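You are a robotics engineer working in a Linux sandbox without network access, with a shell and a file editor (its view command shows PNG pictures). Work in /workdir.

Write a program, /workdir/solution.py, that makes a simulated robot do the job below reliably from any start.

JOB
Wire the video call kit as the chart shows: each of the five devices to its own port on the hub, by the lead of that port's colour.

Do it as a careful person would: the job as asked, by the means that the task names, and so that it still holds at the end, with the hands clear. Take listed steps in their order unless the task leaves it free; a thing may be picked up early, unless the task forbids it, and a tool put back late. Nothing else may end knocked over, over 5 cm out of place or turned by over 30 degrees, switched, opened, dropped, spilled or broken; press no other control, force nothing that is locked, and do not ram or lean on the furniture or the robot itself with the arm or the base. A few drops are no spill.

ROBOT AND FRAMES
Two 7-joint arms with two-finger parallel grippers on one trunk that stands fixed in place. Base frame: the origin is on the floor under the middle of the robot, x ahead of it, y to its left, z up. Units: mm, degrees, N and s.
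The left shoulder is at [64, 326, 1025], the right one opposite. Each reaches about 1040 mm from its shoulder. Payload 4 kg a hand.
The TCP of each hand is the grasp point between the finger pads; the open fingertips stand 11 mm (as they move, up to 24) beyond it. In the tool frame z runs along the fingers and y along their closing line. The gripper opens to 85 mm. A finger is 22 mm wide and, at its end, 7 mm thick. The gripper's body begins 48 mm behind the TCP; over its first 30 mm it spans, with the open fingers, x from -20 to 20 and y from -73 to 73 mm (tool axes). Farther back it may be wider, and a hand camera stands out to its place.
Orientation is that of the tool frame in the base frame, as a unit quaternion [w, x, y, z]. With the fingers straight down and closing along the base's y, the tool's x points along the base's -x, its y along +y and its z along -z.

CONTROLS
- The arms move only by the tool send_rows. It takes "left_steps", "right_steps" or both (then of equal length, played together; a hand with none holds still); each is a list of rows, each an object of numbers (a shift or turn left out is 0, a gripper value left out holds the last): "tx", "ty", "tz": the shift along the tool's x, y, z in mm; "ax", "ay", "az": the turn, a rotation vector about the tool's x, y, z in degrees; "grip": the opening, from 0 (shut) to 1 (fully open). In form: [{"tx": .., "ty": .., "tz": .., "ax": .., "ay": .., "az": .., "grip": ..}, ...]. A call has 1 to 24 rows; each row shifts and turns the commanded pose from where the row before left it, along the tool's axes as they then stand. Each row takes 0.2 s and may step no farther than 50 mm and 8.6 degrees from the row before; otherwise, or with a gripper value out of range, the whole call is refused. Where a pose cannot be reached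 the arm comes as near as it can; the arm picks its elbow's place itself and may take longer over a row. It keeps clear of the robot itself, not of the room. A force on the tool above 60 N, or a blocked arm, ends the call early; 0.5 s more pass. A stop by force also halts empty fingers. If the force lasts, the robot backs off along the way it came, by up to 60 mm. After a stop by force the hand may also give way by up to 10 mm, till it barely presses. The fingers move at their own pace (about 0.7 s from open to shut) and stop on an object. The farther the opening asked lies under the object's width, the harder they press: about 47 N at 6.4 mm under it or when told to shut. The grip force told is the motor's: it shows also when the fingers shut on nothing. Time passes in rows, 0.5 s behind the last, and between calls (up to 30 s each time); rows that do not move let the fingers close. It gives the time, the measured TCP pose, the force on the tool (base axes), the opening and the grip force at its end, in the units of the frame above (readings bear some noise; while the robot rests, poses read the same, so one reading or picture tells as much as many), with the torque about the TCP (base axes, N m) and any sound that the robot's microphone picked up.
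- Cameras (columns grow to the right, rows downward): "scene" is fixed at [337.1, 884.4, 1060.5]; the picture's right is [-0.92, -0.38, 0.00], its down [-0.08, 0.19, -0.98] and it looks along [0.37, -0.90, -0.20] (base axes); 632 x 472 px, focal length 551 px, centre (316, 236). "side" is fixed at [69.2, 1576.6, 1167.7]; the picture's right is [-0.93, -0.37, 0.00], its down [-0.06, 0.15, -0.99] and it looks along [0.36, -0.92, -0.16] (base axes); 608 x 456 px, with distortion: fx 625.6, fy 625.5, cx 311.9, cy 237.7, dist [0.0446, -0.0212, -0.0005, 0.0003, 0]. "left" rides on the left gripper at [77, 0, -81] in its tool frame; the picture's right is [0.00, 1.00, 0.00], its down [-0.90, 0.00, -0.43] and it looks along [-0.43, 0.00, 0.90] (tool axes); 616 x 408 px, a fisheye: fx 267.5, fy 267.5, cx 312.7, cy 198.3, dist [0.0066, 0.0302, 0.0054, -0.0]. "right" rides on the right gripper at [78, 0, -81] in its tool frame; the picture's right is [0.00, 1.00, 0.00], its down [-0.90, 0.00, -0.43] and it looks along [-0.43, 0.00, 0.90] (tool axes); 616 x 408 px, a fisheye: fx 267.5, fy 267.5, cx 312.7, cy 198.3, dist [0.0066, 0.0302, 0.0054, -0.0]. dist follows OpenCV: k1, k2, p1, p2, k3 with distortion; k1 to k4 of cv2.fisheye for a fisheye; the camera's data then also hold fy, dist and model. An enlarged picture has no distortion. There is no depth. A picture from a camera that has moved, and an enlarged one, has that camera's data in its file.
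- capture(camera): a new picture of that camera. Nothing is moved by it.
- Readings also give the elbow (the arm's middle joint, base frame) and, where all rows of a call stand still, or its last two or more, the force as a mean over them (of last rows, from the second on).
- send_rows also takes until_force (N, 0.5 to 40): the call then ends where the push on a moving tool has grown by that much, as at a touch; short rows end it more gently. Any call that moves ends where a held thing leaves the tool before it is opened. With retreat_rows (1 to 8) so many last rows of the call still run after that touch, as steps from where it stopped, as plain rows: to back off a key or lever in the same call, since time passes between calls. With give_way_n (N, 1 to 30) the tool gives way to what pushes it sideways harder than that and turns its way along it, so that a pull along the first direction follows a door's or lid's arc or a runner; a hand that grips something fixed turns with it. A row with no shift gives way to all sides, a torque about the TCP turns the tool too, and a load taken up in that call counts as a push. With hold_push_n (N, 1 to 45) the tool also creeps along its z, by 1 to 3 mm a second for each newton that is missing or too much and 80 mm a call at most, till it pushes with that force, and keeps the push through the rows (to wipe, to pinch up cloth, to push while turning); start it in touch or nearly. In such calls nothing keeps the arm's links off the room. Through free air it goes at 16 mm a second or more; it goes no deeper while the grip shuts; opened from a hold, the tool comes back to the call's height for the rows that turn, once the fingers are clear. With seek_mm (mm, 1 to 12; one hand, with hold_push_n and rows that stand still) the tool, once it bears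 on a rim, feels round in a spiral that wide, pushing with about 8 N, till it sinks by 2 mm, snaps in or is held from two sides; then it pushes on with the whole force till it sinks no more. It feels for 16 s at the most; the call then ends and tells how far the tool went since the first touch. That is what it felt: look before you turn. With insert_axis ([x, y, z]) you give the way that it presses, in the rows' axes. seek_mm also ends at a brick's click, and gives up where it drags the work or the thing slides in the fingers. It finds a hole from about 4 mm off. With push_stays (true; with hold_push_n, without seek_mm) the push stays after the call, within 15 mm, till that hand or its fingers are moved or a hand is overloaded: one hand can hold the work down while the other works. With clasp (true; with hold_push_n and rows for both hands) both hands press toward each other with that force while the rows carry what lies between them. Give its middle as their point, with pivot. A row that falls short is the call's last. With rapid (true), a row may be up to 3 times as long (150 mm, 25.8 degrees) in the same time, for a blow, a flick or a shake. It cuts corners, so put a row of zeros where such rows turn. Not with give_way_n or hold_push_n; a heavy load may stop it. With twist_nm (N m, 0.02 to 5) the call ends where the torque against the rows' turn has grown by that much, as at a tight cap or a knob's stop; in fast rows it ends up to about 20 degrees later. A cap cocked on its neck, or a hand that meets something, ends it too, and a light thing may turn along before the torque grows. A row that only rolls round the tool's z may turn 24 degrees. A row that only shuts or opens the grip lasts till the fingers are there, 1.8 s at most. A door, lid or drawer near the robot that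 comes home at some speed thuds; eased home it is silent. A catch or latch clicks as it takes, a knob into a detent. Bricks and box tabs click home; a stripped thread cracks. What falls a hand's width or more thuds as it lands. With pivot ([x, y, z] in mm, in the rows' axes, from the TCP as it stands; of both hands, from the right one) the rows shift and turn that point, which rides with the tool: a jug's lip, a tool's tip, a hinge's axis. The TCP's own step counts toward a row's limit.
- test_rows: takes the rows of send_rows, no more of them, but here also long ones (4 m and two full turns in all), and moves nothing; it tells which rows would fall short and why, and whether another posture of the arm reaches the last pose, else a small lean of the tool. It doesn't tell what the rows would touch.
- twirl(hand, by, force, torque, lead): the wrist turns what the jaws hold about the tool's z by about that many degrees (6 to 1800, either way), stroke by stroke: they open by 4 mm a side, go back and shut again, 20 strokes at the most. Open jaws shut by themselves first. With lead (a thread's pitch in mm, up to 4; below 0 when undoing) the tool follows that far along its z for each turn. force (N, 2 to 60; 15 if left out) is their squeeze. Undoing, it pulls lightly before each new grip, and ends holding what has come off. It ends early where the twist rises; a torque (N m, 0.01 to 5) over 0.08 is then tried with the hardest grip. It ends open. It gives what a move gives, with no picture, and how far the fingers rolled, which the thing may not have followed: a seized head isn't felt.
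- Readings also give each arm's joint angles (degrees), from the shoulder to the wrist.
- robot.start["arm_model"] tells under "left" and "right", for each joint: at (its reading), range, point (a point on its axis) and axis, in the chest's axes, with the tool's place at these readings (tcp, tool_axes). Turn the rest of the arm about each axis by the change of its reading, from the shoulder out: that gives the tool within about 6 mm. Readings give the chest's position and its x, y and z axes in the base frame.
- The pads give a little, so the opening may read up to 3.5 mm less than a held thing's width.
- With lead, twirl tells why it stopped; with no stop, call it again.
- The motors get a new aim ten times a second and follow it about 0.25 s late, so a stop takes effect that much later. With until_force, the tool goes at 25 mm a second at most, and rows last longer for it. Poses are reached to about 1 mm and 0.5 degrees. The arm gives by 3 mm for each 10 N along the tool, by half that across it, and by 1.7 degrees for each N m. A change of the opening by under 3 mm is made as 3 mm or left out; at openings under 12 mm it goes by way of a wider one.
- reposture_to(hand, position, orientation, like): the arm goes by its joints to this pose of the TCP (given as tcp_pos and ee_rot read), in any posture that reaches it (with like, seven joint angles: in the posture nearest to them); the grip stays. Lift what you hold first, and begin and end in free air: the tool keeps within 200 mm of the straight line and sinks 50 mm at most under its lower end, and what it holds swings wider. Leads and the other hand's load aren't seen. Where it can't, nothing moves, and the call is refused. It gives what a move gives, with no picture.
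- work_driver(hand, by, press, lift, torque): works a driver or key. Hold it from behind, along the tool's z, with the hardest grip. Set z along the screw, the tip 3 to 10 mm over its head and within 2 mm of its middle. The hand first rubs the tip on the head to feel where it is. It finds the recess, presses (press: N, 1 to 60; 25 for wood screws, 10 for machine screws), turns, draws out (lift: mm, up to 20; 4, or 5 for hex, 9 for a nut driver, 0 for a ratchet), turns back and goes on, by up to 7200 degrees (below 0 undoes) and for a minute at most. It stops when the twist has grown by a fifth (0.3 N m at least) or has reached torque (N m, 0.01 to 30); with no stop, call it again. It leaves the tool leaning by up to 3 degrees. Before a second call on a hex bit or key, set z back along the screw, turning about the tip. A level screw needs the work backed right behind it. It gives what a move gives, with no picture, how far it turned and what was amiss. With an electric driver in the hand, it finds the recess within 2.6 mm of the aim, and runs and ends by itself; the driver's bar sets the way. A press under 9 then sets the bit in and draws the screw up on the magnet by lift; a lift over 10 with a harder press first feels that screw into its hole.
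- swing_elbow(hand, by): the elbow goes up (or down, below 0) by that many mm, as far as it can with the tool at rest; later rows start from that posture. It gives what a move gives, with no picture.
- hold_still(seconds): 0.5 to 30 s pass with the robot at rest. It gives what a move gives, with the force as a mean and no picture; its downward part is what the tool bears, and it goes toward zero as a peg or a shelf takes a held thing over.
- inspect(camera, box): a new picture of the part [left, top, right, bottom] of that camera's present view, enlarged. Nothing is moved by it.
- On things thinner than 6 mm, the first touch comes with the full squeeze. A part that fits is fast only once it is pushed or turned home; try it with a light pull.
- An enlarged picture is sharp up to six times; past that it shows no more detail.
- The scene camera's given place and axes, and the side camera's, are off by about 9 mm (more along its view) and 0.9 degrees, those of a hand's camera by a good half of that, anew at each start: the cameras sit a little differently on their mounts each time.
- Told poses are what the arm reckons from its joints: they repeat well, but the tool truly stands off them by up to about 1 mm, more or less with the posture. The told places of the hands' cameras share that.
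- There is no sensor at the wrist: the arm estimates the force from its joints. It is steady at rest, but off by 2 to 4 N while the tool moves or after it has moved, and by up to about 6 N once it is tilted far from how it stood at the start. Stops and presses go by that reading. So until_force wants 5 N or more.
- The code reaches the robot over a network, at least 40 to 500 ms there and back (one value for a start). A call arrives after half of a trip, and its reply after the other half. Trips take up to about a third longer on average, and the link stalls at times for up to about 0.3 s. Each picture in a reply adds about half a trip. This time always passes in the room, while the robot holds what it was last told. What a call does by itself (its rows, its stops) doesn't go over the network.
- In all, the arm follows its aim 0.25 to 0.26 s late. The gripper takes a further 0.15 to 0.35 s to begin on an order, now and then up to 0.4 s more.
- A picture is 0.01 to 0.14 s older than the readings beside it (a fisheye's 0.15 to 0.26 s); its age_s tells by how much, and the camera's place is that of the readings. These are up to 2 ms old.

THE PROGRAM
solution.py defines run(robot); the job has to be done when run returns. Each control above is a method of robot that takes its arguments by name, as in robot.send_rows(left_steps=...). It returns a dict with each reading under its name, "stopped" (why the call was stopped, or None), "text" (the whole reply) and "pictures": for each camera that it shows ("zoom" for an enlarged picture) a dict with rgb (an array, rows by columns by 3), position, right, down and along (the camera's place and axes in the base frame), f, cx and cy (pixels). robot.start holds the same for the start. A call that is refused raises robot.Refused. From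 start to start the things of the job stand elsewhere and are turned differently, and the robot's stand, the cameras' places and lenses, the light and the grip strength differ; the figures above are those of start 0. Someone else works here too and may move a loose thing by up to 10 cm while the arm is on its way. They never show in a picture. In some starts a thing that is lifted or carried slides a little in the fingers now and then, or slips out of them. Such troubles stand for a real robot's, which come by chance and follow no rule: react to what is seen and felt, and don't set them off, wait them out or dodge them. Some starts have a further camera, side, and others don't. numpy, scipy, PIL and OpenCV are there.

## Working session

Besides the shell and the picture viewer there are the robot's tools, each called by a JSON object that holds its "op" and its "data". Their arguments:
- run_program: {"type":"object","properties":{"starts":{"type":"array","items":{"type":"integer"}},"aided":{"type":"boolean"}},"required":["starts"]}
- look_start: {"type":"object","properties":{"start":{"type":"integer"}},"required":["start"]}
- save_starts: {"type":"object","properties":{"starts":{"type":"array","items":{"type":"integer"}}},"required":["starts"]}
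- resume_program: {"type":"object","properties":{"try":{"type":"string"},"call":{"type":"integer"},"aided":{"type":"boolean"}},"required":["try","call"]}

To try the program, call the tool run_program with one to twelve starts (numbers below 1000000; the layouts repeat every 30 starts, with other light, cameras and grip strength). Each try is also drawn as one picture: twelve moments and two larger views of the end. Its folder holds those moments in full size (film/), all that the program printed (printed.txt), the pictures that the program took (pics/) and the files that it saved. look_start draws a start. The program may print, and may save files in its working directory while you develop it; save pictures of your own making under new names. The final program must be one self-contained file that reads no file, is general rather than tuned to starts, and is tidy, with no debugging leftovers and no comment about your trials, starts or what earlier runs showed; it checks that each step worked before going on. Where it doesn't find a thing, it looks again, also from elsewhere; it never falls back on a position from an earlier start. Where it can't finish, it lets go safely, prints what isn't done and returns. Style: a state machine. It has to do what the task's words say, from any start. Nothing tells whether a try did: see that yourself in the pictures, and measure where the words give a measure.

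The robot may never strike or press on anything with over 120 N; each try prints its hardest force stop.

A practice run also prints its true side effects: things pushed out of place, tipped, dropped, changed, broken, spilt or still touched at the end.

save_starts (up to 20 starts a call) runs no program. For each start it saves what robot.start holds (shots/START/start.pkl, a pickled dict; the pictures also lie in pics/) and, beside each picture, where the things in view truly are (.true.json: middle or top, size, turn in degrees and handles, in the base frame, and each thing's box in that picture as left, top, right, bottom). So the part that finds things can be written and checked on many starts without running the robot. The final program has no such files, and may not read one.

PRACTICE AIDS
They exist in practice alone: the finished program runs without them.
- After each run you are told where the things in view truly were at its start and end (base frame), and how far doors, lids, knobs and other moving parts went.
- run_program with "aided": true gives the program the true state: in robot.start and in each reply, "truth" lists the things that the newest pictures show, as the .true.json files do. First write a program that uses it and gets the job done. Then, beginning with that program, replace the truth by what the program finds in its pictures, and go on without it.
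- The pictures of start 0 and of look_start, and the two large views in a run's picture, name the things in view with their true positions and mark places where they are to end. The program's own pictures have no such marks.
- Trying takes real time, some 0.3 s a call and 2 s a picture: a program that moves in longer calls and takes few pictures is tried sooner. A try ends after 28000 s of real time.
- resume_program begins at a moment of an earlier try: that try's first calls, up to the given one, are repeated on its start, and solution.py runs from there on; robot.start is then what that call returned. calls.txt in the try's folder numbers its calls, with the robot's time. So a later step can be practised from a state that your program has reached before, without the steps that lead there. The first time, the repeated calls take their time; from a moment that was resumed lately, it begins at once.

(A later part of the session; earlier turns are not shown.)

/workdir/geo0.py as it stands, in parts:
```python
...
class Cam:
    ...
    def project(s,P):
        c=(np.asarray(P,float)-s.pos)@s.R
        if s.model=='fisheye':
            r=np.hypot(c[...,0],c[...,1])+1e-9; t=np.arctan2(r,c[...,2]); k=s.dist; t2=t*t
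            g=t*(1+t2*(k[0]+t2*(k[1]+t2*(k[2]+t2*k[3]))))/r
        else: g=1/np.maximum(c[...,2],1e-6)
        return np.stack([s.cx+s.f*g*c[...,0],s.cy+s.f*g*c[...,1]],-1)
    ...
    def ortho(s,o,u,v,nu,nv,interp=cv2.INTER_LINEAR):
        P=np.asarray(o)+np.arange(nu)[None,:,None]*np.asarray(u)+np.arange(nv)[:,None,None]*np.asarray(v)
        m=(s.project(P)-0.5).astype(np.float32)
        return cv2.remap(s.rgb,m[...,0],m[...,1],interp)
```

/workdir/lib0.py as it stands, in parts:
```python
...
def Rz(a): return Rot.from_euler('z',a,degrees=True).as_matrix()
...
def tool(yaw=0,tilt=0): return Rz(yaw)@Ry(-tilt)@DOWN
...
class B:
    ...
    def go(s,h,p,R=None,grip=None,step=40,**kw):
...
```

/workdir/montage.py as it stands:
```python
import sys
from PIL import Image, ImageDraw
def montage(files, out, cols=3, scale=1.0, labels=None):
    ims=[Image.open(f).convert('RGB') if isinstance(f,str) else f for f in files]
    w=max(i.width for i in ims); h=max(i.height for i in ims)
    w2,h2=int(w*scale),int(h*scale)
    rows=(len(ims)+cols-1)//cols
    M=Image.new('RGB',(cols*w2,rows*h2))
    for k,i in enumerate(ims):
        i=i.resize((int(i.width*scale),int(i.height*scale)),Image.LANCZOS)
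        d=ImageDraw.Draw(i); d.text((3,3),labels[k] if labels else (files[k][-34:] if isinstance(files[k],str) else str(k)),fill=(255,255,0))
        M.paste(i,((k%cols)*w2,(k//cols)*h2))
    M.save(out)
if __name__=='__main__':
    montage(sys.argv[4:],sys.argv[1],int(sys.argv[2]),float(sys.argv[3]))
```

View /workdir/tmp/m1.png

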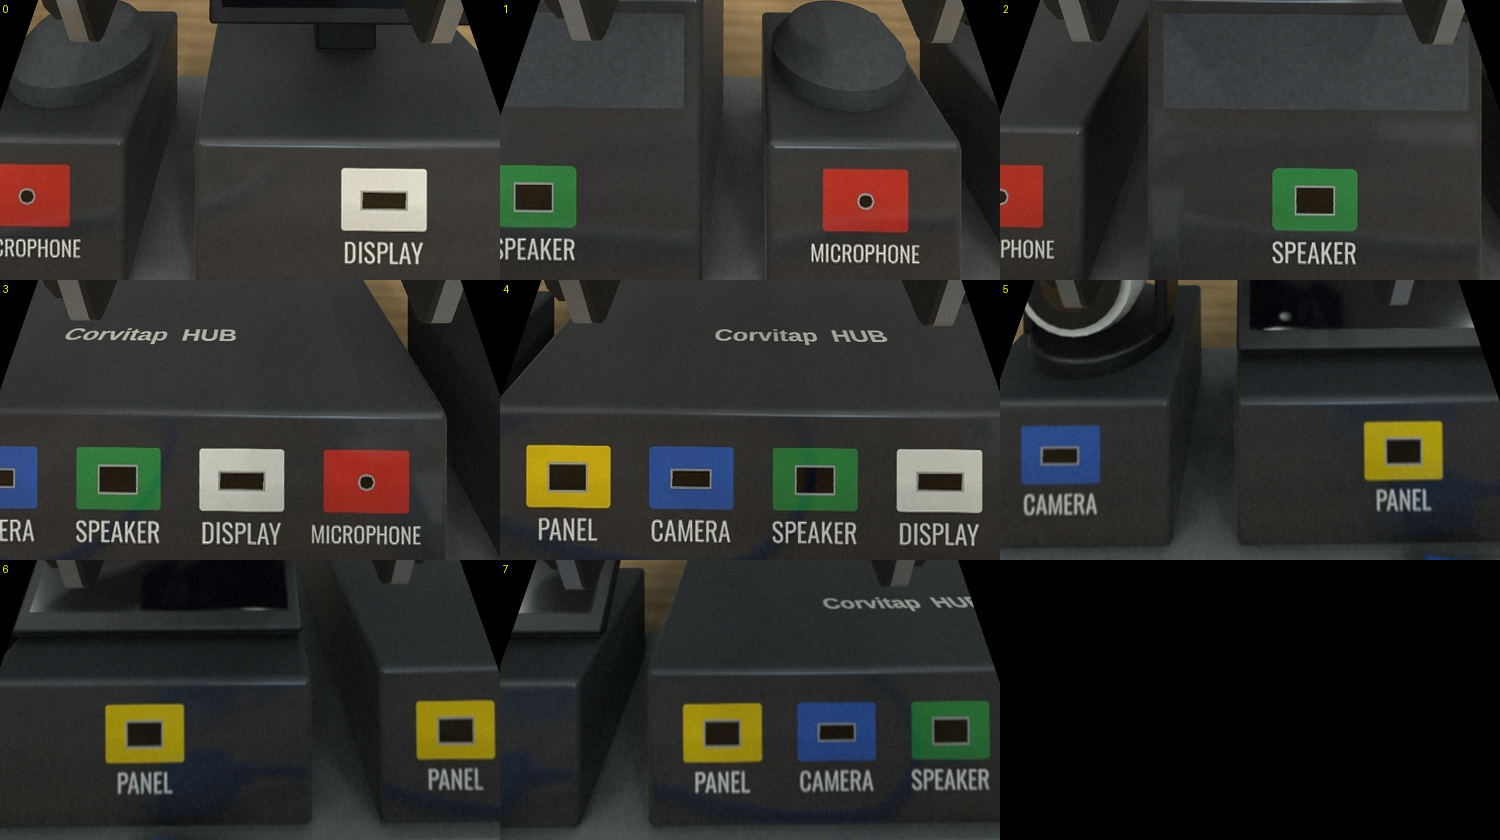

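```bash
cd /workdir; cat > ports0.py <<'E'
from geo0 import *
from scipy.optimize import least_squares
FW,FH=32.,24.
def colour_name(rgb):
    r,g,b=rgb/ max(rgb.max(),1)
    if min(r,g,b)>0.7: return 'white'
    if r>0.8 and g>0.6 and b<0.5: return 'yellow'
    if r==1 and g<0.5: return 'red'
    if g==1 and r<0.7 and b<0.75: return 'green'
    if b==1 and r<0.6: return 'blue'
def find_frames(cam,x0=720,res=0.5):
    o=np.array([x0,cam.pos[1]+300,860]); u=np.array([0,-res,0]); v=np.array([0,0,-res])
    im=cam.ortho(o,u,v,int(600/res),int(160/res))
    V=cv2.GaussianBlur(im.max(2),(0,0),1.0)
    out=[]
    for th in (70,90,110,140):
        m=(V>th).astype(np.uint8)
        cs,hi=cv2.findContours(m,cv2.RETR_CCOMP,cv2.CHAIN_APPROX_NONE)
        for i,c in enumerate(cs):
            if hi[0,i,3]>=0 or hi[0,i,2]<0: continue
            (cx,cy),(w,h),a=cv2.minAreaRect(c); x,y,w2,h2=cv2.boundingRect(c)
            if not(0.7<w2*res/FW<1.4 and 0.85<w2/h2/(FW/FH)<1.15 and cv2.contourArea(c)>0.85*w2*h2): continue
            col=np.median(im[y:y+h2,x:x+w2].reshape(-1,3),0)
            P=o+u*cx+v*cy
            if any(np.linalg.norm(P-q[1])<10 for q in out): continue
            out.append((colour_name(col),P,w2*res/FW,col))
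    return out
def refine(cam,P,s=1.0,res=0.1):
    n=np.array([int(44/res),int(34/res)])
    u=np.array([0,-res*s,0]); v=np.array([0,0,-res*s]); o=P-u*(n[0]-1)/2-v*(n[1]-1)/2
    im=cam.ortho(o,u,v,*n).astype(np.float32).max(2)**2.2
    im=cv2.GaussianBlur(im,(0,0),2)
    lines=[]
    for ax,sg in ((0,-1),(0,1),(1,-1),(1,1)):
        A=im if ax==0 else im.T
        half=(FW,FH)[ax]/2/res; span=(FH,FW)[ax]/2/res-3/res
        c=(n[ax]-1)/2; c2=(n[1-ax]-1)/2
        js=np.arange(int(c2-span),int(c2+span),4); e=[]
        i0=int(c+sg*half-2.5/res); i1=int(c+sg*half+2.5/res)
        for j in js:
            g=np.maximum(-sg*np.diff(A[j,i0:i1]),0); g=np.maximum(g-0.3*g.max(),0)
            e.append(i0+0.5+(g*np.arange(len(g))).sum()/(g.sum()+1e-9))
        k=np.polyfit(js-c2,np.array(e)-c,1); lines.append((k,np.std(np.polyval(k,js-c2)-np.array(e)+c)*res))
    C=[]
    for a,b in ((0,2),(1,2),(1,3),(0,3)):
        ka,kb=lines[a][0],lines[b][0]
        x=(ka[0]*kb[1]+ka[1])/(1-ka[0]*kb[0]); y=kb[0]*x+kb[1]; C.append(P+u*x+v*y)
    return np.array(C),max(l[1] for l in lines)
E
cat > ba0.py <<'E'
import pickle,sys
from ports0 import *
D=pickle.load(open(sys.argv[1],'rb'))
obs=[]
for i,d in enumerate(D):
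    if i%2==0: continue
    c=Cam(d['pic'])
    for name,P,s,col in find_frames(c):
        C,e=refine(c,P,s)
        print(i,d['hand'],name,np.round(C.mean(0),1),round(s,3),col,round(e,3))
        if e<0.08: obs.append((i,d['hand'],name,C.mean(0),c,c.project(C)))
ids=[];pts=[]
for o in obs:
    for k,p in enumerate(pts):
        if p[0]==o[2] and abs(p[1][1]-o[3][1])<25: ids.append(k);break
    else: ids.append(len(pts)); pts.append((o[2],o[3]))
off=np.array([[0,1,1],[0,-1,1],[0,-1,-1],[0,1,-1]])/2
def res(x,full=False):
    r=[]
    for o,k in zip(obs,ids):
        m=x[0:6] if o[1]=='left' else x[6:12]
        c=o[4]; c2=Cam.__new__(Cam); c2.__dict__.update(c.__dict__)
        c2.pos=c.pos+c.R@m[:3]; c2.R=c.R@Rot.from_rotvec(m[3:],degrees=True).as_matrix()
        C=x[15+3*k:18+3*k]+(off*[0,x[12],x[13]])@Rz(x[14]).T
        r.append((c2.project(C)-o[5])*np.linalg.norm(C[0]-c.pos)/c.f)
    return np.array(r) if full else np.r_[np.ravel(r),x[:12]*0.01]
x0=np.r_[np.zeros(12),FW,FH,0,np.ravel([p[1] for p in pts])]
s=least_squares(res,x0)
x=s.x; np.set_printoptions(precision=2,suppress=True)
print(x[:6],x[6:12],x[12:15])
for k,p in sorted(enumerate(pts),key=lambda t:t[1][1][1]): print(p[0],x[15+3*k:18+3*k],ids.count(k))
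R=res(x,True)
for o,r in zip(obs,R): print(o[0],o[1],o[2],r.mean(0),r.std(0))
E
python3 ba0.py runs/004_start0/calib0.pkl | tail -n 85
```

```text
green [704.58 -90.61 781.75] 2
red [704.75  21.54 781.53] 11
white [704.62  65.34 781.61] 15
green [704.55 109.2  781.69] 15
blue [704.6  153.25 781.7 ] 15
yellow [704.5  197.28 781.83] 13
yellow [704.54 317.28 782.06] 2
blue [704.44 449.28 782.18] 1
1 right white [-0. -0.] [0.03 0.05]
1 right red [-0.02 -0.11] [0.06 0.05]
3 right red [0.02 0.12] [0.06 0.08]
3 right green [0.01 0.  ] [0.08 0.06]
5 right green [-0.02 -0.  ] [0.05 0.05]
7 right red [0.23 0.21] [0.03 0.06]
7 right white [-0.    0.17] [0.04 0.02]
7 right green [-0.01  0.17] [0.06 0.04]
9 right white [-0.16 -0.14] [0.01 0.02]
9 right green [-0.04 -0.11] [0.02 0.03]
9 right blue [ 0.04 -0.08] [0.03 0.04]
9 right yellow [ 0.2  -0.08] [0.12 0.08]
11 right red [-0.45 -0.12] [0.02 0.02]
11 right white [-0.56 -0.22] [0.02 0.02]
11 right green [-0.51 -0.18] [0.05 0.02]
11 right blue [-0.59 -0.14] [0.07 0.03]
11 right yellow [-0.54 -0.1 ] [0.05 0.04]
13 right white [-0.02 -0.08] [0.02 0.02]
13 right green [ 0.05 -0.08] [0.02 0.01]
13 right blue [ 0.17 -0.06] [0.03 0.03]
13 right red [ 0.13 -0.14] [0.04 0.05]
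15 right red [0.42 0.08] [0.02 0.07]
15 right white [0.26 0.1 ] [0.03 0.04]
15 right green [0.39 0.11] [0.02 0.04]
15 right blue [0.51 0.12] [0.05 0.04]
17 right white [-0.23 -0.11] [0.03 0.09]
17 right green [-0.22 -0.1 ] [0.03 0.04]
17 right blue [-0.25 -0.01] [0.05 0.04]
17 right yellow [-0.22 -0.04] [0.14 0.1 ]
19 right red [0.2  0.22] [0.03 0.05]
19 right white [0.03 0.17] [0.04 0.03]
19 right green [0.09 0.19] [0.01 0.04]
19 right blue [0.09 0.18] [0.09 0.05]
19 right yellow [0.19 0.24] [0.04 0.05]
21 right red [ 0.15 -0.14] [0.06 0.06]
21 right white [-0.01 -0.08] [0.04 0.03]
21 right green [ 0.08 -0.04] [0.04 0.02]
21 right blue [ 0.21 -0.02] [0.05 0.04]
21 right yellow [0.37 0.04] [0.07 0.01]
23 left blue [-0. -0.] [0.03 0.05]
23 left yellow [-0.02  0.04] [0.08 0.02]
25 left yellow [ 0.02 -0.04] [0.04 0.03]
25 left yellow [ 0.12 -0.16] [0.16 0.07]
27 left yellow [ 0.1  -0.07] [0.11 0.05]
27 left green [ 0.22 -0.05] [0.08 0.1 ]
27 left blue [ 0.12 -0.06] [0.06 0.06]
29 left green [ 0.08 -0.12] [0.07 0.08]
29 left blue [-0.01 -0.13] [0.04 0.06]
29 left white [ 0.2  -0.12] [0.1  0.08]
29 left red [ 0.66 -0.07] [0.13 0.04]
31 left yellow [ 0.16 -0.01] [0.07 0.09]
31 left green [0.15 0.02] [0.05 0.06]
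31 left blue [ 0.07 -0.01] [0.02 0.04]
31 left white [0.23 0.08] [0.1  0.08]
33 left yellow [-0.34  0.16] [0.2  0.06]
33 left green [-0.05  0.02] [0.1  0.04]
33 left blue [-0.2   0.11] [0.09 0.02]
33 left white [ 0.14 -0.05] [0.1  0.06]
33 left red [ 0.59 -0.19] [0.06 0.01]
35 left yellow [0.01 0.11] [0.1  0.05]
35 left green [-0.12  0.12] [0.05 0.06]
35 left blue [-0.12  0.07] [0.03 0.03]
35 left white [-0.12  0.14] [0.07 0.08]
35 left red [-2.24  0.19] [2.54 0.05]
37 left yellow [ 0.17 -0.11] [0.12 0.05]
37 left blue [ 0.12 -0.03] [0.01 0.08]
37 left white [0.32 0.06] [0.1  0.05]
39 left blue [ 0.04 -0.09] [0.05 0.05]
39 left yellow [ 0.14 -0.08] [0.03 0.05]
39 left green [ 0.07 -0.08] [0.04 0.06]
39 left white [ 0.08 -0.06] [0.07 0.06]
39 left red [0.43 0.01] [0.09 0.06]
41 left yellow [-0.31  0.17] [0.14 0.05]
41 left green [-0.25  0.09] [0.06 0.02]
41 left blue [-0.28  0.11] [0.03 0.02]
41 left red [ 0.13 -0.02] [0.01 0.04]
41 left white [-0.19  0.06] [0.06 0.04]
```

```bash
cd /workdir; python3 ba0.py runs/004_start0/calib0.pkl | grep -v '\] \[' | tail -n 14;  python3 ba0.py runs/004_start0/calib0.pkl | grep -B1 -A0 'white \[70' | head -3; python3 ba0.py runs/004_start0/calib0.pkl | head -12
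```

```text
41 left green [720.  105.8 773.9] 0.984 [37. 96. 50.] 0.062
41 left blue [720.  151.5 773.7] 1.016 [ 33.  62. 117.] 0.049
41 left red [720.   14.8 774.5] 1.016 [122.  39.  31.] 0.06
41 left white [720.   60.4 774.2] 1.031 [153. 160. 154.] 0.031
white [ 704.4  -334.83  782.12] 1
red [ 704.3  -208.32  782.17] 2
green [704.58 -90.61 781.75] 2
red [704.75  21.54 781.53] 11
white [704.62  65.34 781.61] 15
green [704.55 109.2  781.69] 15
blue [704.6  153.25 781.7 ] 15
yellow [704.5  197.28 781.83] 13
yellow [704.54 317.28 782.06] 2
blue [704.44 449.28 782.18] 1
red [704.75  21.54 781.53] 11
white [704.62  65.34 781.61] 15
1 right white [ 720.  -345.3  755. ] 1.156 [209. 206. 189.] 0.028
1 right red [ 720.  -197.8  756.8] 1.141 [162.  49.  36.] 0.037
3 right red [ 720.  -217.7  754.7] 1.156 [168.  50.  38.] 0.039
3 right green [720.  -80.6 756.4] 1.109 [ 50.  114.5  59.5] 0.048
5 right green [720.  -96.7 755. ] 1.141 [ 49. 115.  59.] 0.041
7 right red [720.   12.  754.3] 1.156 [153.  43.  34.] 0.061
7 right white [720.   63.6 754.9] 1.141 [180. 180. 168.] 0.041
7 right green [720.  114.6 755.5] 1.109 [ 48. 114.  58.] 0.047
9 right white [720.   51.8 754.6] 1.141 [170. 170. 158.] 0.071
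9 right green [720.  103.2 755.2] 1.109 [ 42. 102.  52.] 0.054
9 right blue [720.  154.5 755.8] 1.109 [ 45.  73. 131.] 0.067
9 right yellow [720.  205.4 756.4] 1.125 [178. 152.  18.] 0.074Exception ignored on flushing sys.stdout:
BrokenPipeError: [Errno 32] Broken pipe
```

```bash
cd /workdir; python3 ba0.py runs/004_start0/calib0.pkl | grep '^\['; cat lib0.py > solution.py; cat >> solution.py <<'E'
def run(robot):
    b=B(robot); data=[]
    def snap(h,box=None,tag=''):
        r=robot.inspect(camera=h,box=box) if box else robot.capture(camera=h)
        p=r['pictures']['zoom' if box else h]
        data.append(dict(hand=h,pic=p,tag=tag,truth=r.get('truth'),last={k:v for k,v in b.last.items() if k!='pictures'}))
        pickle.dump(data,open('data.pkl','wb'))
        return r
    def plugs(col):
        r=robot.capture(camera='scene')
        for t in r['truth']:
            if t['name'].startswith(col): print('   ',t)
    def view(h,target,yaw,tilt,dist):
        R=tool(yaw,tilt)
        d=R@np.array([-0.3,0,0.95])
        cam=np.array(target)-d*dist
        b.go(h,cam-R@np.array([77,0,-81]),R)
        b.last=robot.hold_still(seconds=0.5)
        snap(h,[230,80,396,240])
    b.go('right',[450,-250,1050])
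    h='left'
    view(h,[573,311,746],0,-15,170)
    view(h,[667,302,746],0,-5,230)
    view(h,[588,100,746],0,-15,170)
    h='right'
    b.go('left',[450,400,1000],tool())
    view(h,[661,-15,746],0,-5,200)
    view(h,[558,-152,746],0,-15,170)
    for g in (1.0,0.6,0.45,0.35,0.25,0.15,0.0):
        b.go(h,[560,-370,780],tool(0,0),grip=g)
        b.last=robot.send_rows(right_steps=[dict(grip=g)])
        b.go(h,[560,-370,745],tool(0,0),until_force=6,step=2)
        b.last=robot.hold_still(seconds=0.5); print('TOUCH',g,b.last['right_grip_width'],b.last['right_tcp_pos'],b.last['right_ft_force'])
        b.go(h,[560,-370,780],tool(0,0))
        snap(h,[230,150,396,300],f'g{g}')
    b.go(h,[450,-300,1000],tool())
    h='left'
    a=69; d=Rz(a)@[1,0,0]; R=tool(a,15)
    c=np.array([568,108,747.])
    tip=R@[0,0,1]
    b.go(h,c+[0,0,100],R,grip=0.4)
    snap(h)
    p=np.array([c[0],c[1],741.5+11*np.sin(np.radians(15))])-tip*23.5
    b.go(h,p+[0,0,30],R); snap(h); snap(h,[250,150,376,280])
    b.go(h,p,R,step=10); snap(h,[250,150,376,280])
    b.last=robot.send_rows(left_steps=[dict(grip=0)]); print(b.last['text']); snap(h,[250,150,376,280])
    b.go(h,p+[0,0,40],R,step=10); snap(h); snap(h,[250,150,376,280]); plugs('green')
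    b.go(h,p+[0,0,100],R,step=20); snap(h); plugs('green')
    b.go(h,[630,109,830],tool(0,15),step=20); snap(h); plugs('green')
    b.go(h,[650,109,p[2]+35],tool(0,15),step=20); snap(h); snap(h,[250,150,376,300]); plugs('green')
E
```

```text
[-4.   -0.34 -7.88 -0.42  0.07  0.53] [ 0.76  6.79  1.88 -0.01  0.52 -0.41] [29.9  22.    0.12]
```

{"op": "run_program", "data": {"starts": [0], "aided": true}}

```text
start 0: the program ran to its end; ended at 90 s after 83 calls; force stops 0; side effects: none; picture: runs/005_start0/film.png
truly, at the start (base frame, mm): blue lead middle [642.0, 183.0, 742.0]; blue plug middle [645.0, 305.0, 745.0], turned -7.0 degrees; blue plug middle [689.0, 299.0, 745.0], turned -8.0 degrees; yellow lead middle [606.0, -246.0, 744.0]; yellow plug middle [540.0, -161.0, 747.0], turned 28.0 degrees; yellow plug middle [577.0, -143.0, 747.0], turned 24.0 degrees; green lead middle [547.0, -9.0, 743.0]; green plug middle [568.0, 108.0, 747.0], turned -21.0 degrees; green plug middle [609.0, 93.0, 747.0], turned -21.0 degrees; red lead middle [543.0, 193.0, 743.0]; red plug middle [551.0, 314.0, 746.0], turned -6.0 degrees; red plug middle [595.0, 309.0, 746.0], turned -6.0 degrees; white lead middle [652.0, -173.0, 743.0]; white plug middle [641.0, -6.0, 746.0], turned -6.0 degrees; white plug middle [682.0, -24.0, 746.0], turned 0.0 degrees
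truly, at the end (base frame, mm): blue lead middle [642.0, 183.0, 742.0]; blue plug middle [645.0, 305.0, 745.0], turned -7.0 degrees; blue plug middle [689.0, 299.0, 745.0], turned -8.0 degrees; yellow lead middle [606.0, -246.0, 744.0]; yellow plug middle [540.0, -161.0, 747.0], turned 28.0 degrees; yellow plug middle [577.0, -143.0, 747.0], turned 24.0 degrees; green lead middle [547.0, -9.0, 743.0]; green plug middle [568.0, 108.0, 747.0], turned -21.0 degrees; green plug middle [609.0, 93.0, 747.0], turned -21.0 degrees; red lead middle [543.0, 193.0, 743.0]; red plug middle [551.0, 314.0, 746.0], turned -6.0 degrees; red plug middle [595.0, 309.0, 746.0], turned -6.0 degrees; white lead middle [652.0, -173.0, 743.0]; white plug middle [641.0, -6.0, 746.0], turned -6.0 degrees; white plug middle [682.0, -24.0, 746.0], turned 0.0 degrees; wiring chart middle [1102.0, 136.0, 873.0], turned -88.0 degrees
.0], [0.0, 0.0, 1.0]]
go left [565.8 102.3 807. ] err [ 0.8 14.3 24.7] 0.67 F [-1.2, -2.7, -0.5] w 0.0 None t 84.3 pics [] J [175.5, -75.3, 94.7, 81.5, 83.1, 99.6, 35.9] real 0.6
    {'name': 'green lead', 'centre': [547.0, -9.0, 743.0], 'corners': [[534.0, -90.0, 742.0], [600.0, 70.0, 747.0], [559.0, 86.0, 747.0], [503.0, -78.0, 742.0]], 'top_z': 747.0}
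    {'name': 'green plug', 'centre': [568.0, 108.0, 747.0], 'size': [16.0, 14.0, 53.0], 'yaw': -21.0, 'tilt': 90, 'foot_top_z': [740.0, 754.0]}
    {'name': 'green plug', 'centre': [609.0, 93.0, 747.0], 'size': [16.0, 14.0, 53.0], 'yaw': -21.0, 'tilt': 90, 'foot_top_z': [740.0, 754.0]}
go left [565.8 102.3 867. ] err [  0.8  14.5 -32.1] 0.59 F [-1.9, -1.2, 0.7] w 0.0 None t 85.6 pics [] J [175.4, -75.6, 93.7, 81.3, 83.5, 100.5, 35.5] real 0.6
    {'name': 'green lead', 'centre': [547.0, -9.0, 743.0], 'corners': [[534.0, -90.0, 742.0], [600.0, 70.0, 747.0], [559.0, 86.0, 747.0], [503.0, -78.0, 742.0]], 'top_z': 747.0}
    {'name': 'green plug', 'centre': [568.0, 108.0, 747.0], 'size': [16.0, 14.0, 53.0], 'yaw': -21.0, 'tilt': 90, 'foot_top_z': [740.0, 754.0]}
    {'name': 'green plug', 'centre': [609.0, 93.0, 747.0], 'size': [16.0, 14.0, 53.0], 'yaw': -21.0, 'tilt': 90, 'foot_top_z': [740.0, 754.0]}
go left [630 109 830] err [0.2 0.3 0.3] 0.26 F [-0.2, 1.0, 1.0] w 0.0 None t 88.3 pics [] J [167.0, -78.3, 89.5, 86.4, 92.8, 87.0, 105.9] real 1.8
    {'name': 'green lead', 'centre': [547.0, -9.0, 743.0], 'corners': [[534.0, -90.0, 742.0], [600.0, 70.0, 747.0], [559.0, 86.0, 747.0], [503.0, -78.0, 742.0]], 'top_z': 747.0}
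    {'name': 'green plug', 'centre': [568.0, 108.0, 747.0], 'size': [16.0, 14.0, 53.0], 'yaw': -21.0, 'tilt': 90, 'foot_top_z': [740.0, 754.0]}
    {'name': 'green plug', 'centre': [609.0, 93.0, 747.0], 'size': [16.0, 14.0, 53.0], 'yaw': -21.0, 'tilt': 90, 'foot_top_z': [740.0, 754.0]}
go left [650. 109. 802.] err [-0.1 -1.  -0.1] 0.26 F [-1.7, 0.6, -0.8] w 0.0 None t 89.6 pics [] J [167.8, -81.5, 90.8, 83.1, 95.6, 85.3, 108.7] real 0.8
    {'name': 'green lead', 'centre': [547.0, -9.0, 743.0], 'corners': [[534.0, -90.0, 742.0], [600.0, 70.0, 747.0], [559.0, 86.0, 747.0], [503.0, -78.0, 742.0]], 'top_z': 747.0}
    {'name': 'green plug', 'centre': [568.0, 108.0, 747.0], 'size': [16.0, 14.0, 53.0], 'yaw': -21.0, 'tilt': 90, 'foot_top_z': [740.0, 754.0]}
    {'name': 'green plug', 'centre': [609.0, 93.0, 747.0], 'size': [16.0, 14.0, 53.0], 'yaw': -21.0, 'tilt': 90, 'foot_top_z': [740.0, 754.0]}
```

```bash
cd /workdir; grep -E '^go|TOUCH' runs/005_start0/printed.txt | cut -c1-190 | grep -E 'TOUCH|left|745'; python3 montage.py tmp/m1.png 3 1.0 $(ls runs/005_start0/pics/*zoom.png | head -6)
```

```text
go left [618.9 311.  817. ] err [-0.2  0.4 -0.2] 0.24 F [-2.9, 0.7, 2.0] w 85.2 None t 3.9 pics [] J [156.0, -75.6, 104.6, 59.2, 61.9, 98.0, 147.3] real 1.4
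go left [687.  302.  882.3] err [-0.1 -0.5  0.4] 0.13 F [-2.1, -1.6, -0.2] w 85.2 None t 6.4 pics [] J [160.6, -71.1, 102.8, 48.6, 65.2, 97.8, 152.1] real 0.8
go left [633.9 100.  817. ] err [14.3 52.7 16.5] 2.96 F [-2.2, 0.2, 1.6] w 85.2 None t 9.7 pics [] J [175.3, -80.7, 91.4, 44.1, 74.7, 105.0, 138.7] real 1.2
go left [ 450  400 1000] err [ 1.1 -1.1 -1.1] 0.65 F [-1.5, 1.1, 0.1] w 85.2 None t 14.1 pics [] J [120.8, -59.4, 71.5, 99.2, 55.6, 100.8, 131.6] real 1.9
go right [ 560 -370  745] err [0.4 0.2 5.8] 0.16 F [-1.3, 0.3, 0.3] w 85.2 stopped in row 18 (right hand): the force on the tool changed by as much as was asked; the commanded pose now lies 
TOUCH 1.0 85.2 [560.6, -369.7, 750.8] [-1.1, 0.7, -0.2]
go right [ 560 -370  745] err [ 0.3  0.1 15.9] 0.26 F [0.5, 0.8, 0.1] w 51.1 stopped in row 13 (right hand): the force on the tool changed by as much as was asked; the commanded pose now lie
TOUCH 0.6 51.1 [560.5, -369.8, 760.9] [0.8, 1.1, -0.7]
go right [ 560 -370  745] err [ 0.5 -0.4 17.7] 0.11 F [-1.3, -0.3, -0.8] w 38.4 stopped in row 13 (right hand): the force on the tool changed by as much as was asked; the commanded pose now 
TOUCH 0.45 38.4 [560.6, -370.3, 762.8] [-0.9, 0.0, -1.3]
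go right [ 560 -370  745] err [-0.2 -0.8 18.2] 0.53 F [-1.0, -0.5, 0.0] w 30.4 stopped in row 12 (right hand): the force on the tool changed by as much as was asked; the commanded pose now l
TOUCH 0.35 30.4 [559.9, -370.7, 763.2] [-0.8, -0.6, -0.5]
go right [ 560 -370  745] err [ 0.  -0.3 19. ] 0.36 F [-0.4, -0.3, 0.6] w 21.2 stopped in row 11 (right hand): the force on the tool changed by as much as was asked; the commanded pose now l
TOUCH 0.25 21.2 [560.0, -370.3, 764.1] [-0.4, -0.2, 0.0]
go right [ 560 -370  745] err [-0.2 -0.1 19.1] 0.34 F [-0.4, 0.9, 0.6] w 13.2 stopped in row 11 (right hand): the force on the tool changed by as much as was asked; the commanded pose now li
TOUCH 0.15 13.2 [559.8, -370.2, 764.1] [-0.3, 0.8, 0.2]
go right [ 560 -370  745] err [ 0.3 -0.3 18.8] 0.34 F [-0.2, 0.5, 0.6] w 0.0 stopped in row 12 (right hand): the force on the tool changed by as much as was asked; the commanded pose now lie
TOUCH 0.0 0.0 [560.5, -370.4, 763.8] [0.2, 0.5, -0.2]
go left [568. 108. 847.] err [-3.7 10.4  5.3] 1.84 F [-0.5, 0.7, 0.5] w 34.4 None t 79.6 pics [] J [175.2, -73.5, 93.5, 81.4, 81.8, 100.8, 37.6] real 2.7
go left [565.8 102.3 797. ] err [-0.8 15.6 45. ] 1.05 F [-0.2, 0.8, 0.1] w 34.4 None t 80.5 pics [] J [175.3, -74.3, 94.2, 81.5, 82.3, 100.2, 36.5] real 0.6
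go left [565.8 102.3 767. ] err [-0.3 15.1 66.5] 0.67 F [-0.8, -1.4, 0.0] w 34.4 None t 81.8 pics [] J [175.3, -76.2, 92.9, 81.7, 84.1, 101.1, 35.6] real 0.6
go left [565.8 102.3 807. ] err [ 0.8 14.3 24.7] 0.67 F [-1.2, -2.7, -0.5] w 0.0 None t 84.3 pics [] J [175.5, -75.3, 94.7, 81.5, 83.1, 99.6, 35.9] real 0.6
go left [565.8 102.3 867. ] err [  0.8  14.5 -32.1] 0.59 F [-1.9, -1.2, 0.7] w 0.0 None t 85.6 pics [] J [175.4, -75.6, 93.7, 81.3, 83.5, 100.5, 35.5] real 0.6
go left [630 109 830] err [0.2 0.3 0.3] 0.26 F [-0.2, 1.0, 1.0] w 0.0 None t 88.3 pics [] J [167.0, -78.3, 89.5, 86.4, 92.8, 87.0, 105.9] real 1.8
go left [650. 109. 802.] err [-0.1 -1.  -0.1] 0.26 F [-1.7, 0.6, -0.8] w 0.0 None t 89.6 pics [] J [167.8, -81.5, 90.8, 83.1, 95.6, 85.3, 108.7] real 0.8
```

View /workdir/tmp/m1.png

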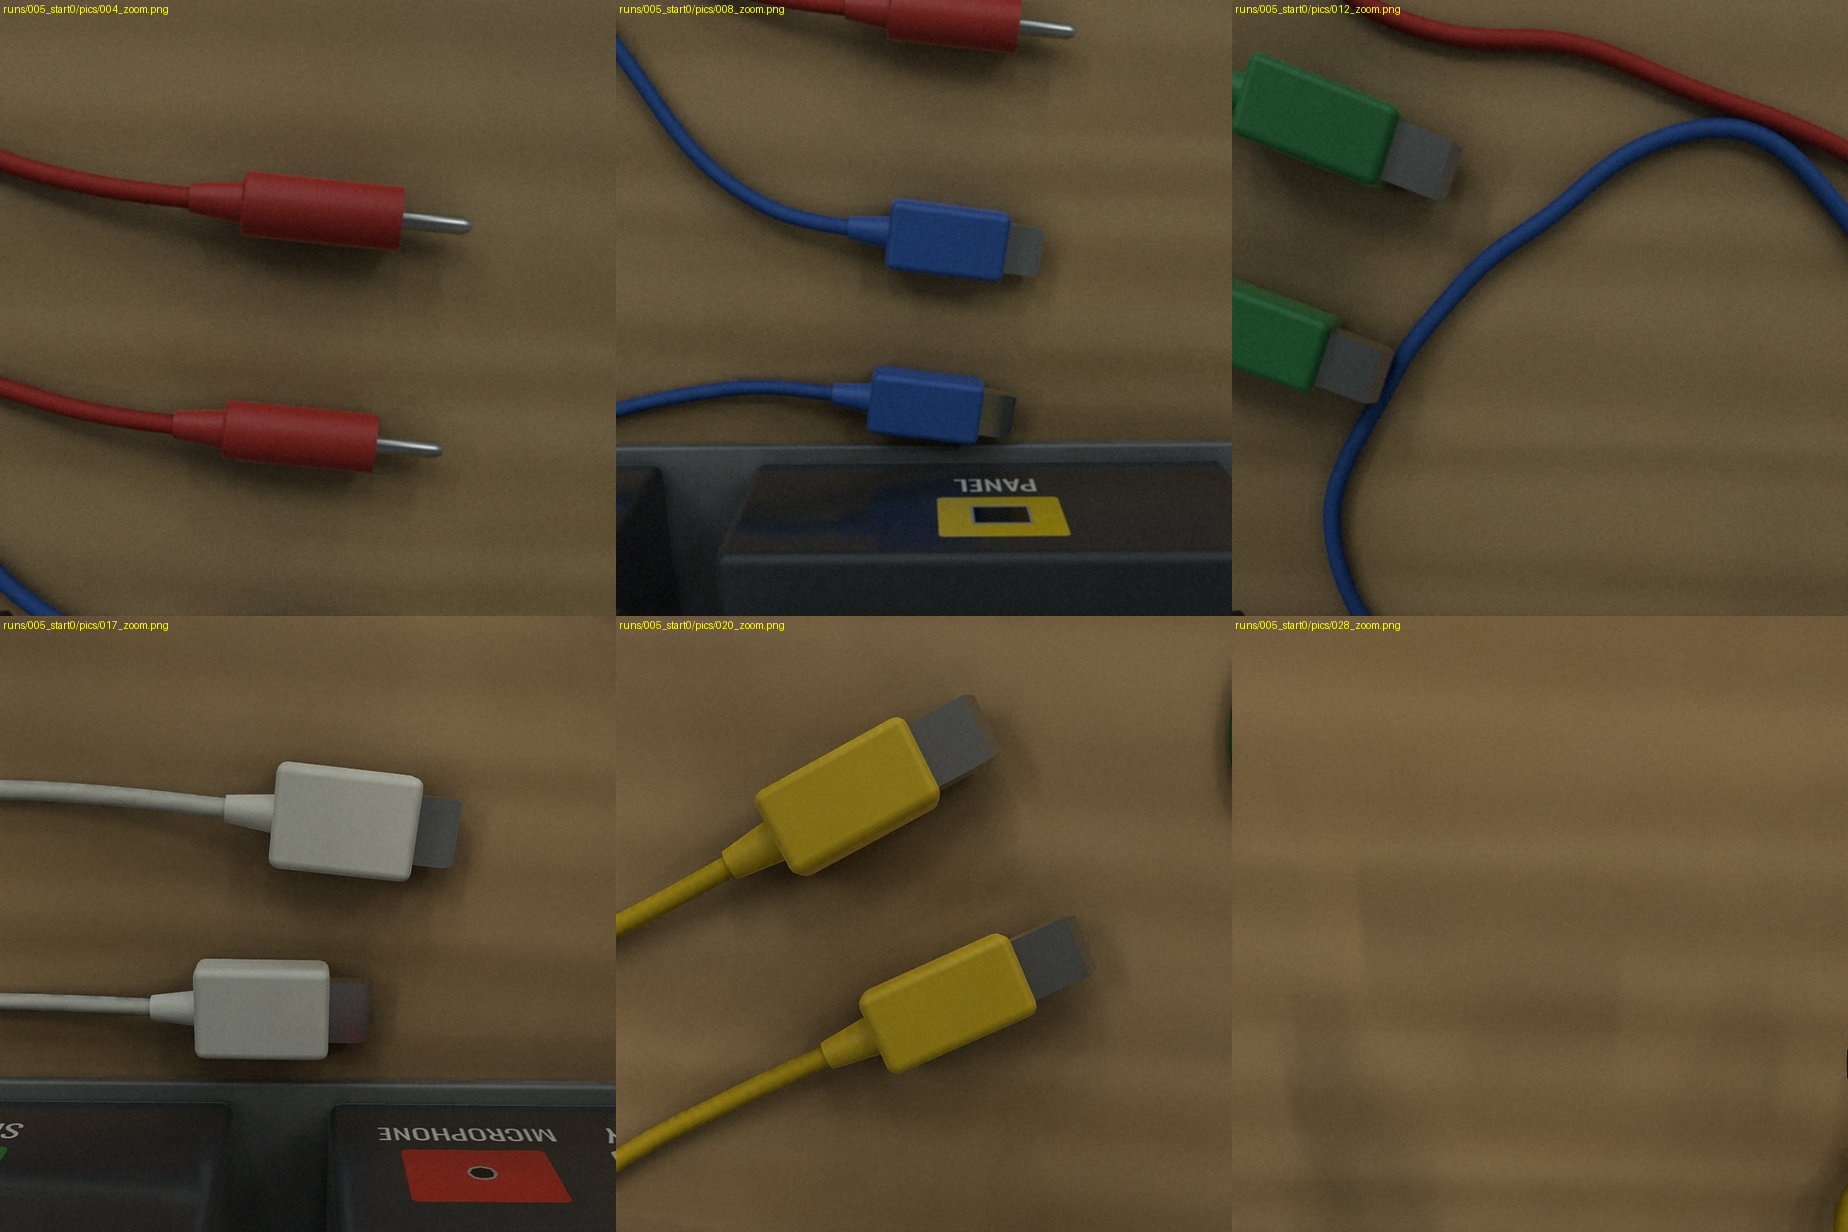

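```bash
cd /workdir; grep -m1 -A3 'stopped in row' runs/005_start0/printed.txt | cut -c1-600; cat > kin0.py <<'E'
import numpy as np, pickle
from lib0 import *
def rot(a,t):
    K=np.array([[0,-a[2],a[1]],[a[2],0,-a[0]],[-a[1],a[0],0]]); return np.eye(3)+np.sin(t)*K+(1-np.cos(t))*K@K
class Kin:
    def __init__(s,start,h):
        m=start['arm_model'][h]; s.at=np.array(m['at']); s.lim=np.array(m['range']); C=np.array(start['chest axes']).T; c=np.array(start['chest position'])
        s.pt=np.array(m['point'])@C.T+c; s.ax=np.array(m['axis'])@C.T; s.ax/=np.linalg.norm(s.ax,axis=1,keepdims=True)
        s.tcp=C@m['tcp']+c; s.R=C@np.array(m['tool_axes']).T
    def fk(s,q):
        R=np.eye(3); t=np.zeros(3); P=[];A=[]
        for i in range(7):
            P.append(R@s.pt[i]+t); A.append(R@s.ax[i])
            r=rot(s.ax[i],np.radians(q[i]-s.at[i])); t=t+R@(s.pt[i]-r@s.pt[i]); R=R@r
        return R@s.tcp+t,R@s.R,np.array(P),np.array(A)
    def ik(s,p,R,q,n=60):
        q=np.array(q,float)
        for _ in range(n):
            t,T,P,A=s.fk(q); e=np.r_[(p-t)/300,Rot.from_matrix(R@T.T).as_rotvec()]
            if np.abs(e).max()<3e-4: return q
            J=np.r_[np.cross(A,t-P).T/300,A.T]
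            d=J.T@np.linalg.solve(J@J.T+1e-3*np.eye(6),e); q+=np.degrees(d*min(1,0.4/np.abs(d).max()))
        return None
    def manifold(s,p,R,q):
        q=s.ik(p,R,q); out=[]
        if q is None: return out
        prev=None
        for k in range(150):
            t,T,P,A=s.fk(q); J=np.r_[np.cross(A,t-P).T/300,A.T]; n=np.linalg.svd(J)[2][-1]
            if prev is not None and n@prev<0: n=-n
            prev=n; out.append(((q+180)%360-180,P[3])); q=s.ik(p,R,q+n*10)
            if q is None: break
        return out
if __name__=='__main__':
    np.set_printoptions(precision=0,suppress=True,linewidth=200)
    st=pickle.load(open('shots/0/start.pkl','rb'))
    for h in('left','right'):
        k=Kin(st,h); t,T,P,A=k.fk(np.zeros(7)); print(h,t,T.round(2).tolist(),P.tolist(),A.round(2).tolist())
    for s in range(0,30):
        st=pickle.load(open(f'shots/{s}/start.pkl','rb')); print(s,np.array(st['left_joint angles']),np.array(st['right_joint angles']))
    st=pickle.load(open('shots/0/start.pkl','rb'))
    k=Kin(st,'left'); print(k.fk([167.8, -81.5, 90.8, 83.1, 95.6, 85.3, 108.7])[0])
    k=Kin(st,'right'); print(k.fk([68.4, 45.0, 39.7, 104.8, 55.5, -9.0, 93.8])[0])
E
python3 kin0.py
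```

```text
go right [ 560 -370  745] err [0.4 0.2 5.8] 0.16 F [-1.3, 0.3, 0.3] w 85.2 stopped in row 18 (right hand): the force on the tool changed by as much as was asked; the commanded pose now lies on the row's line, as far along as the tool got t 28.9 pics [] J [-19.5, 50.7, -24.3, 94.1, 28.7, 41.7, 161.3] real 2.2
TOUCH 1.0 85.2 [560.6, -369.7, 750.8] [-1.1, 0.7, -0.2]
go right [ 560 -370  780] err [-0.6 -0.5 -0.6] 0.63 F [0.2, -0.5, -1.4] w 85.2 None t 30.8 pics [] J [-21.2, 47.8, -26.5, 93.9, 27.2, 44.6, 162.8] real 0.6
go right [ 560 -370  780] err [-0.3  0.   0.4] 0.43 F [0.1, 0.1, -0.5] w 51.1 None t 32.2 pics [] J [-20.5, 47.8, -26.0, 93.5, 27.3, 45.3, 161.9] real 0.8
left [  60.  329. 2069.] [[-1.0, -0.0, 0.0], [0.0, -1.0, 0.0], [0.0, 0.0, 1.0]] [[60.232, 330.076, 896.4], [60.236267476133946, 335.45187075855137, 1024.8], [60.23730658849041, 341.8591367174319, 1235.1792768933014], [60.15692243718381, 335.45813864976765, 1445.575744913442], [60.20314618987095, 329.1257626254916, 1654.0258960010628], [60.17691098735963, 328.95291644784584, 1759.9197161957666], [60.147357769571684, 328.7788356017211, 1927.3196529414774]] [[0.0, 0.0, -1.0], [0.0, 1.0, 0.0], [-0.0, -0.0, 1.0], [0.0, 1.0, 0.0], [0.0, 0.0, 1.0], [0.0, 1.0, -0.0], [0.0, 0.0, 1.0]]
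right [  60. -329. 2069.] [[-1.0, -0.0, -0.0], [0.0, -1.0, -0.0], [-0.0, -0.0, 1.0]] [[59.968, -329.924, 896.4], [59.939390693711076, -335.332251675689, 1024.8], [59.894083011491546, -341.71426681618027, 1235.2059848532272], [59.93427073993422, -335.3337133260876, 1445.5217890386], [59.9060487547913, -328.9615348695951, 1654.0359168438838], [59.85568330154592, -328.78862387710564, 1759.9674954983539], [59.89173687445907, -328.57301523846286, 1927.467949865161]] [[0.0, 0.0, 1.0], [0.0, 1.0, 0.0], [0.0, 0.0, -1.0], [0.0, 1.0, 0.0], [0.0, -0.0, -1.0], [0.0, 1.0, 0.0], [0.0, 0.0, -1.0]]
0 [134. -42.  78.  85.  42. 102. 132.] [  4.  17. -32.  78.   9.  87. 145.]
1 [129. -38.  86.  92.  38.  91. 136.] [ 25.  25. -14.  80.   6.  76. 141.]
2 [-25.  33. -68.  79.  30.  88. 140.] [-11.  30. -48.  78.  22.  81. 144.]
3 [-35.  27. -70.  77.  25.  93. 149.] [  9.  35. -30.  70.  17.  80. 142.]
4 [138. -44.  82.  86.  44.  99. 128.] [ 22.  23. -18.  72.   7.  86. 141.]
5 [-22.  15. -34.  91.   9.  76. 167.] [  6.  19. -33.  76.  10.  88. 143.]
6 [  35.   27.   55.   86.  -23.   78. -158.] [ 17.  20. -20.  71.   7.  90. 144.]
7 [-12.  17. -28.  83.   8.  82. 164.] [ 14.  20. -24.  75.   8.  87. 143.]
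8 [ -6.  30. -41.  77.  19.  80. 145.] [ -5.  19. -42.  86.  12.  80. 143.]
9 [-25.  23. -52.  83.  18.  82. 153.] [ -9.  30. -46.  78.  21.  80. 144.]
10 [-37.  19. -74.  90.  18.  85. 143.] [ -6.  31. -42.  79.  21.  78. 144.]
11 [-36.  40. -77.  75.  39.  93. 146.] [  2.  16. -32.  78.   9.  88. 146.]
12 [124. -47.  77.  93.  46.  97. 135.] [  9.  20. -30.  75.  10.  87. 142.]
13 [-29.  33. -71.  82.  31.  86. 139.] [-10.  31. -46.  79.  22.  79. 143.]
14 [-24.  21. -48.  82.  16.  84. 156.] [ -3.  32. -41.  78.  21.  77. 142.]
15 [-42.  30. -75.  91.  29.  82. 146.] [ -3.  20. -41.  84.  13.  81. 142.]
16 [-17.  22. -40.  86.  14.  77. 156.] [  2.  17. -33.  76.  10.  89. 145.]
17 [134. -40.  88.  91.  40.  91. 134.] [-10.  18. -44.  88.  12.  79. 144.]
18 [-28.  31. -45.  82.  22.  76. 162.] [ -3.  31. -41.  74.  20.  82. 144.]
19 [124. -46.  69.  91.  44. 104. 130.] [ 34.  16. -10.  88.   3.  76. 136.]
20 [ -8.  20. -48.  81.  15.  85. 140.] [-23.  12. -52.  87.  10.  85. 151.]
21 [-39.  22. -81.  86.  21.  91. 139.] [ -7.  32. -45.  77.  22.  80. 142.]
22 [  15.   24.   33.   82.  -13.   78. -162.] [ -5.  31. -41.  77.  20.  80. 144.]
23 [  22.   36.   65.   73.  -32.   90. -142.] [ 34.  16. -11.  89.   3.  74. 135.]
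24 [ -6.  19. -24.  82.   8.  80. 162.] [ -2.  20. -40.  86.  13.  79. 142.]
25 [ -7.  26. -36.  80.  16.  79. 150.] [-15.  15. -47.  87.  11.  83. 147.]
26 [124. -43.  78.  95.  42.  94. 133.] [  2.  22. -38.  85.  13.  78. 140.]
27 [  33.   23.   67.   83.  -21.   88. -147.] [ 22.  24. -18.  71.   7.  86. 141.]
28 [-18.  22. -41.  85.  15.  78. 156.] [ -2.  21. -41.  83.  14.  82. 140.]
29 [-25.  24. -53.  81.  19.  84. 152.] [ -2.  15. -35.  80.   9.  88. 148.]
[650. 108. 802.]
[599.  57. 875.]
```

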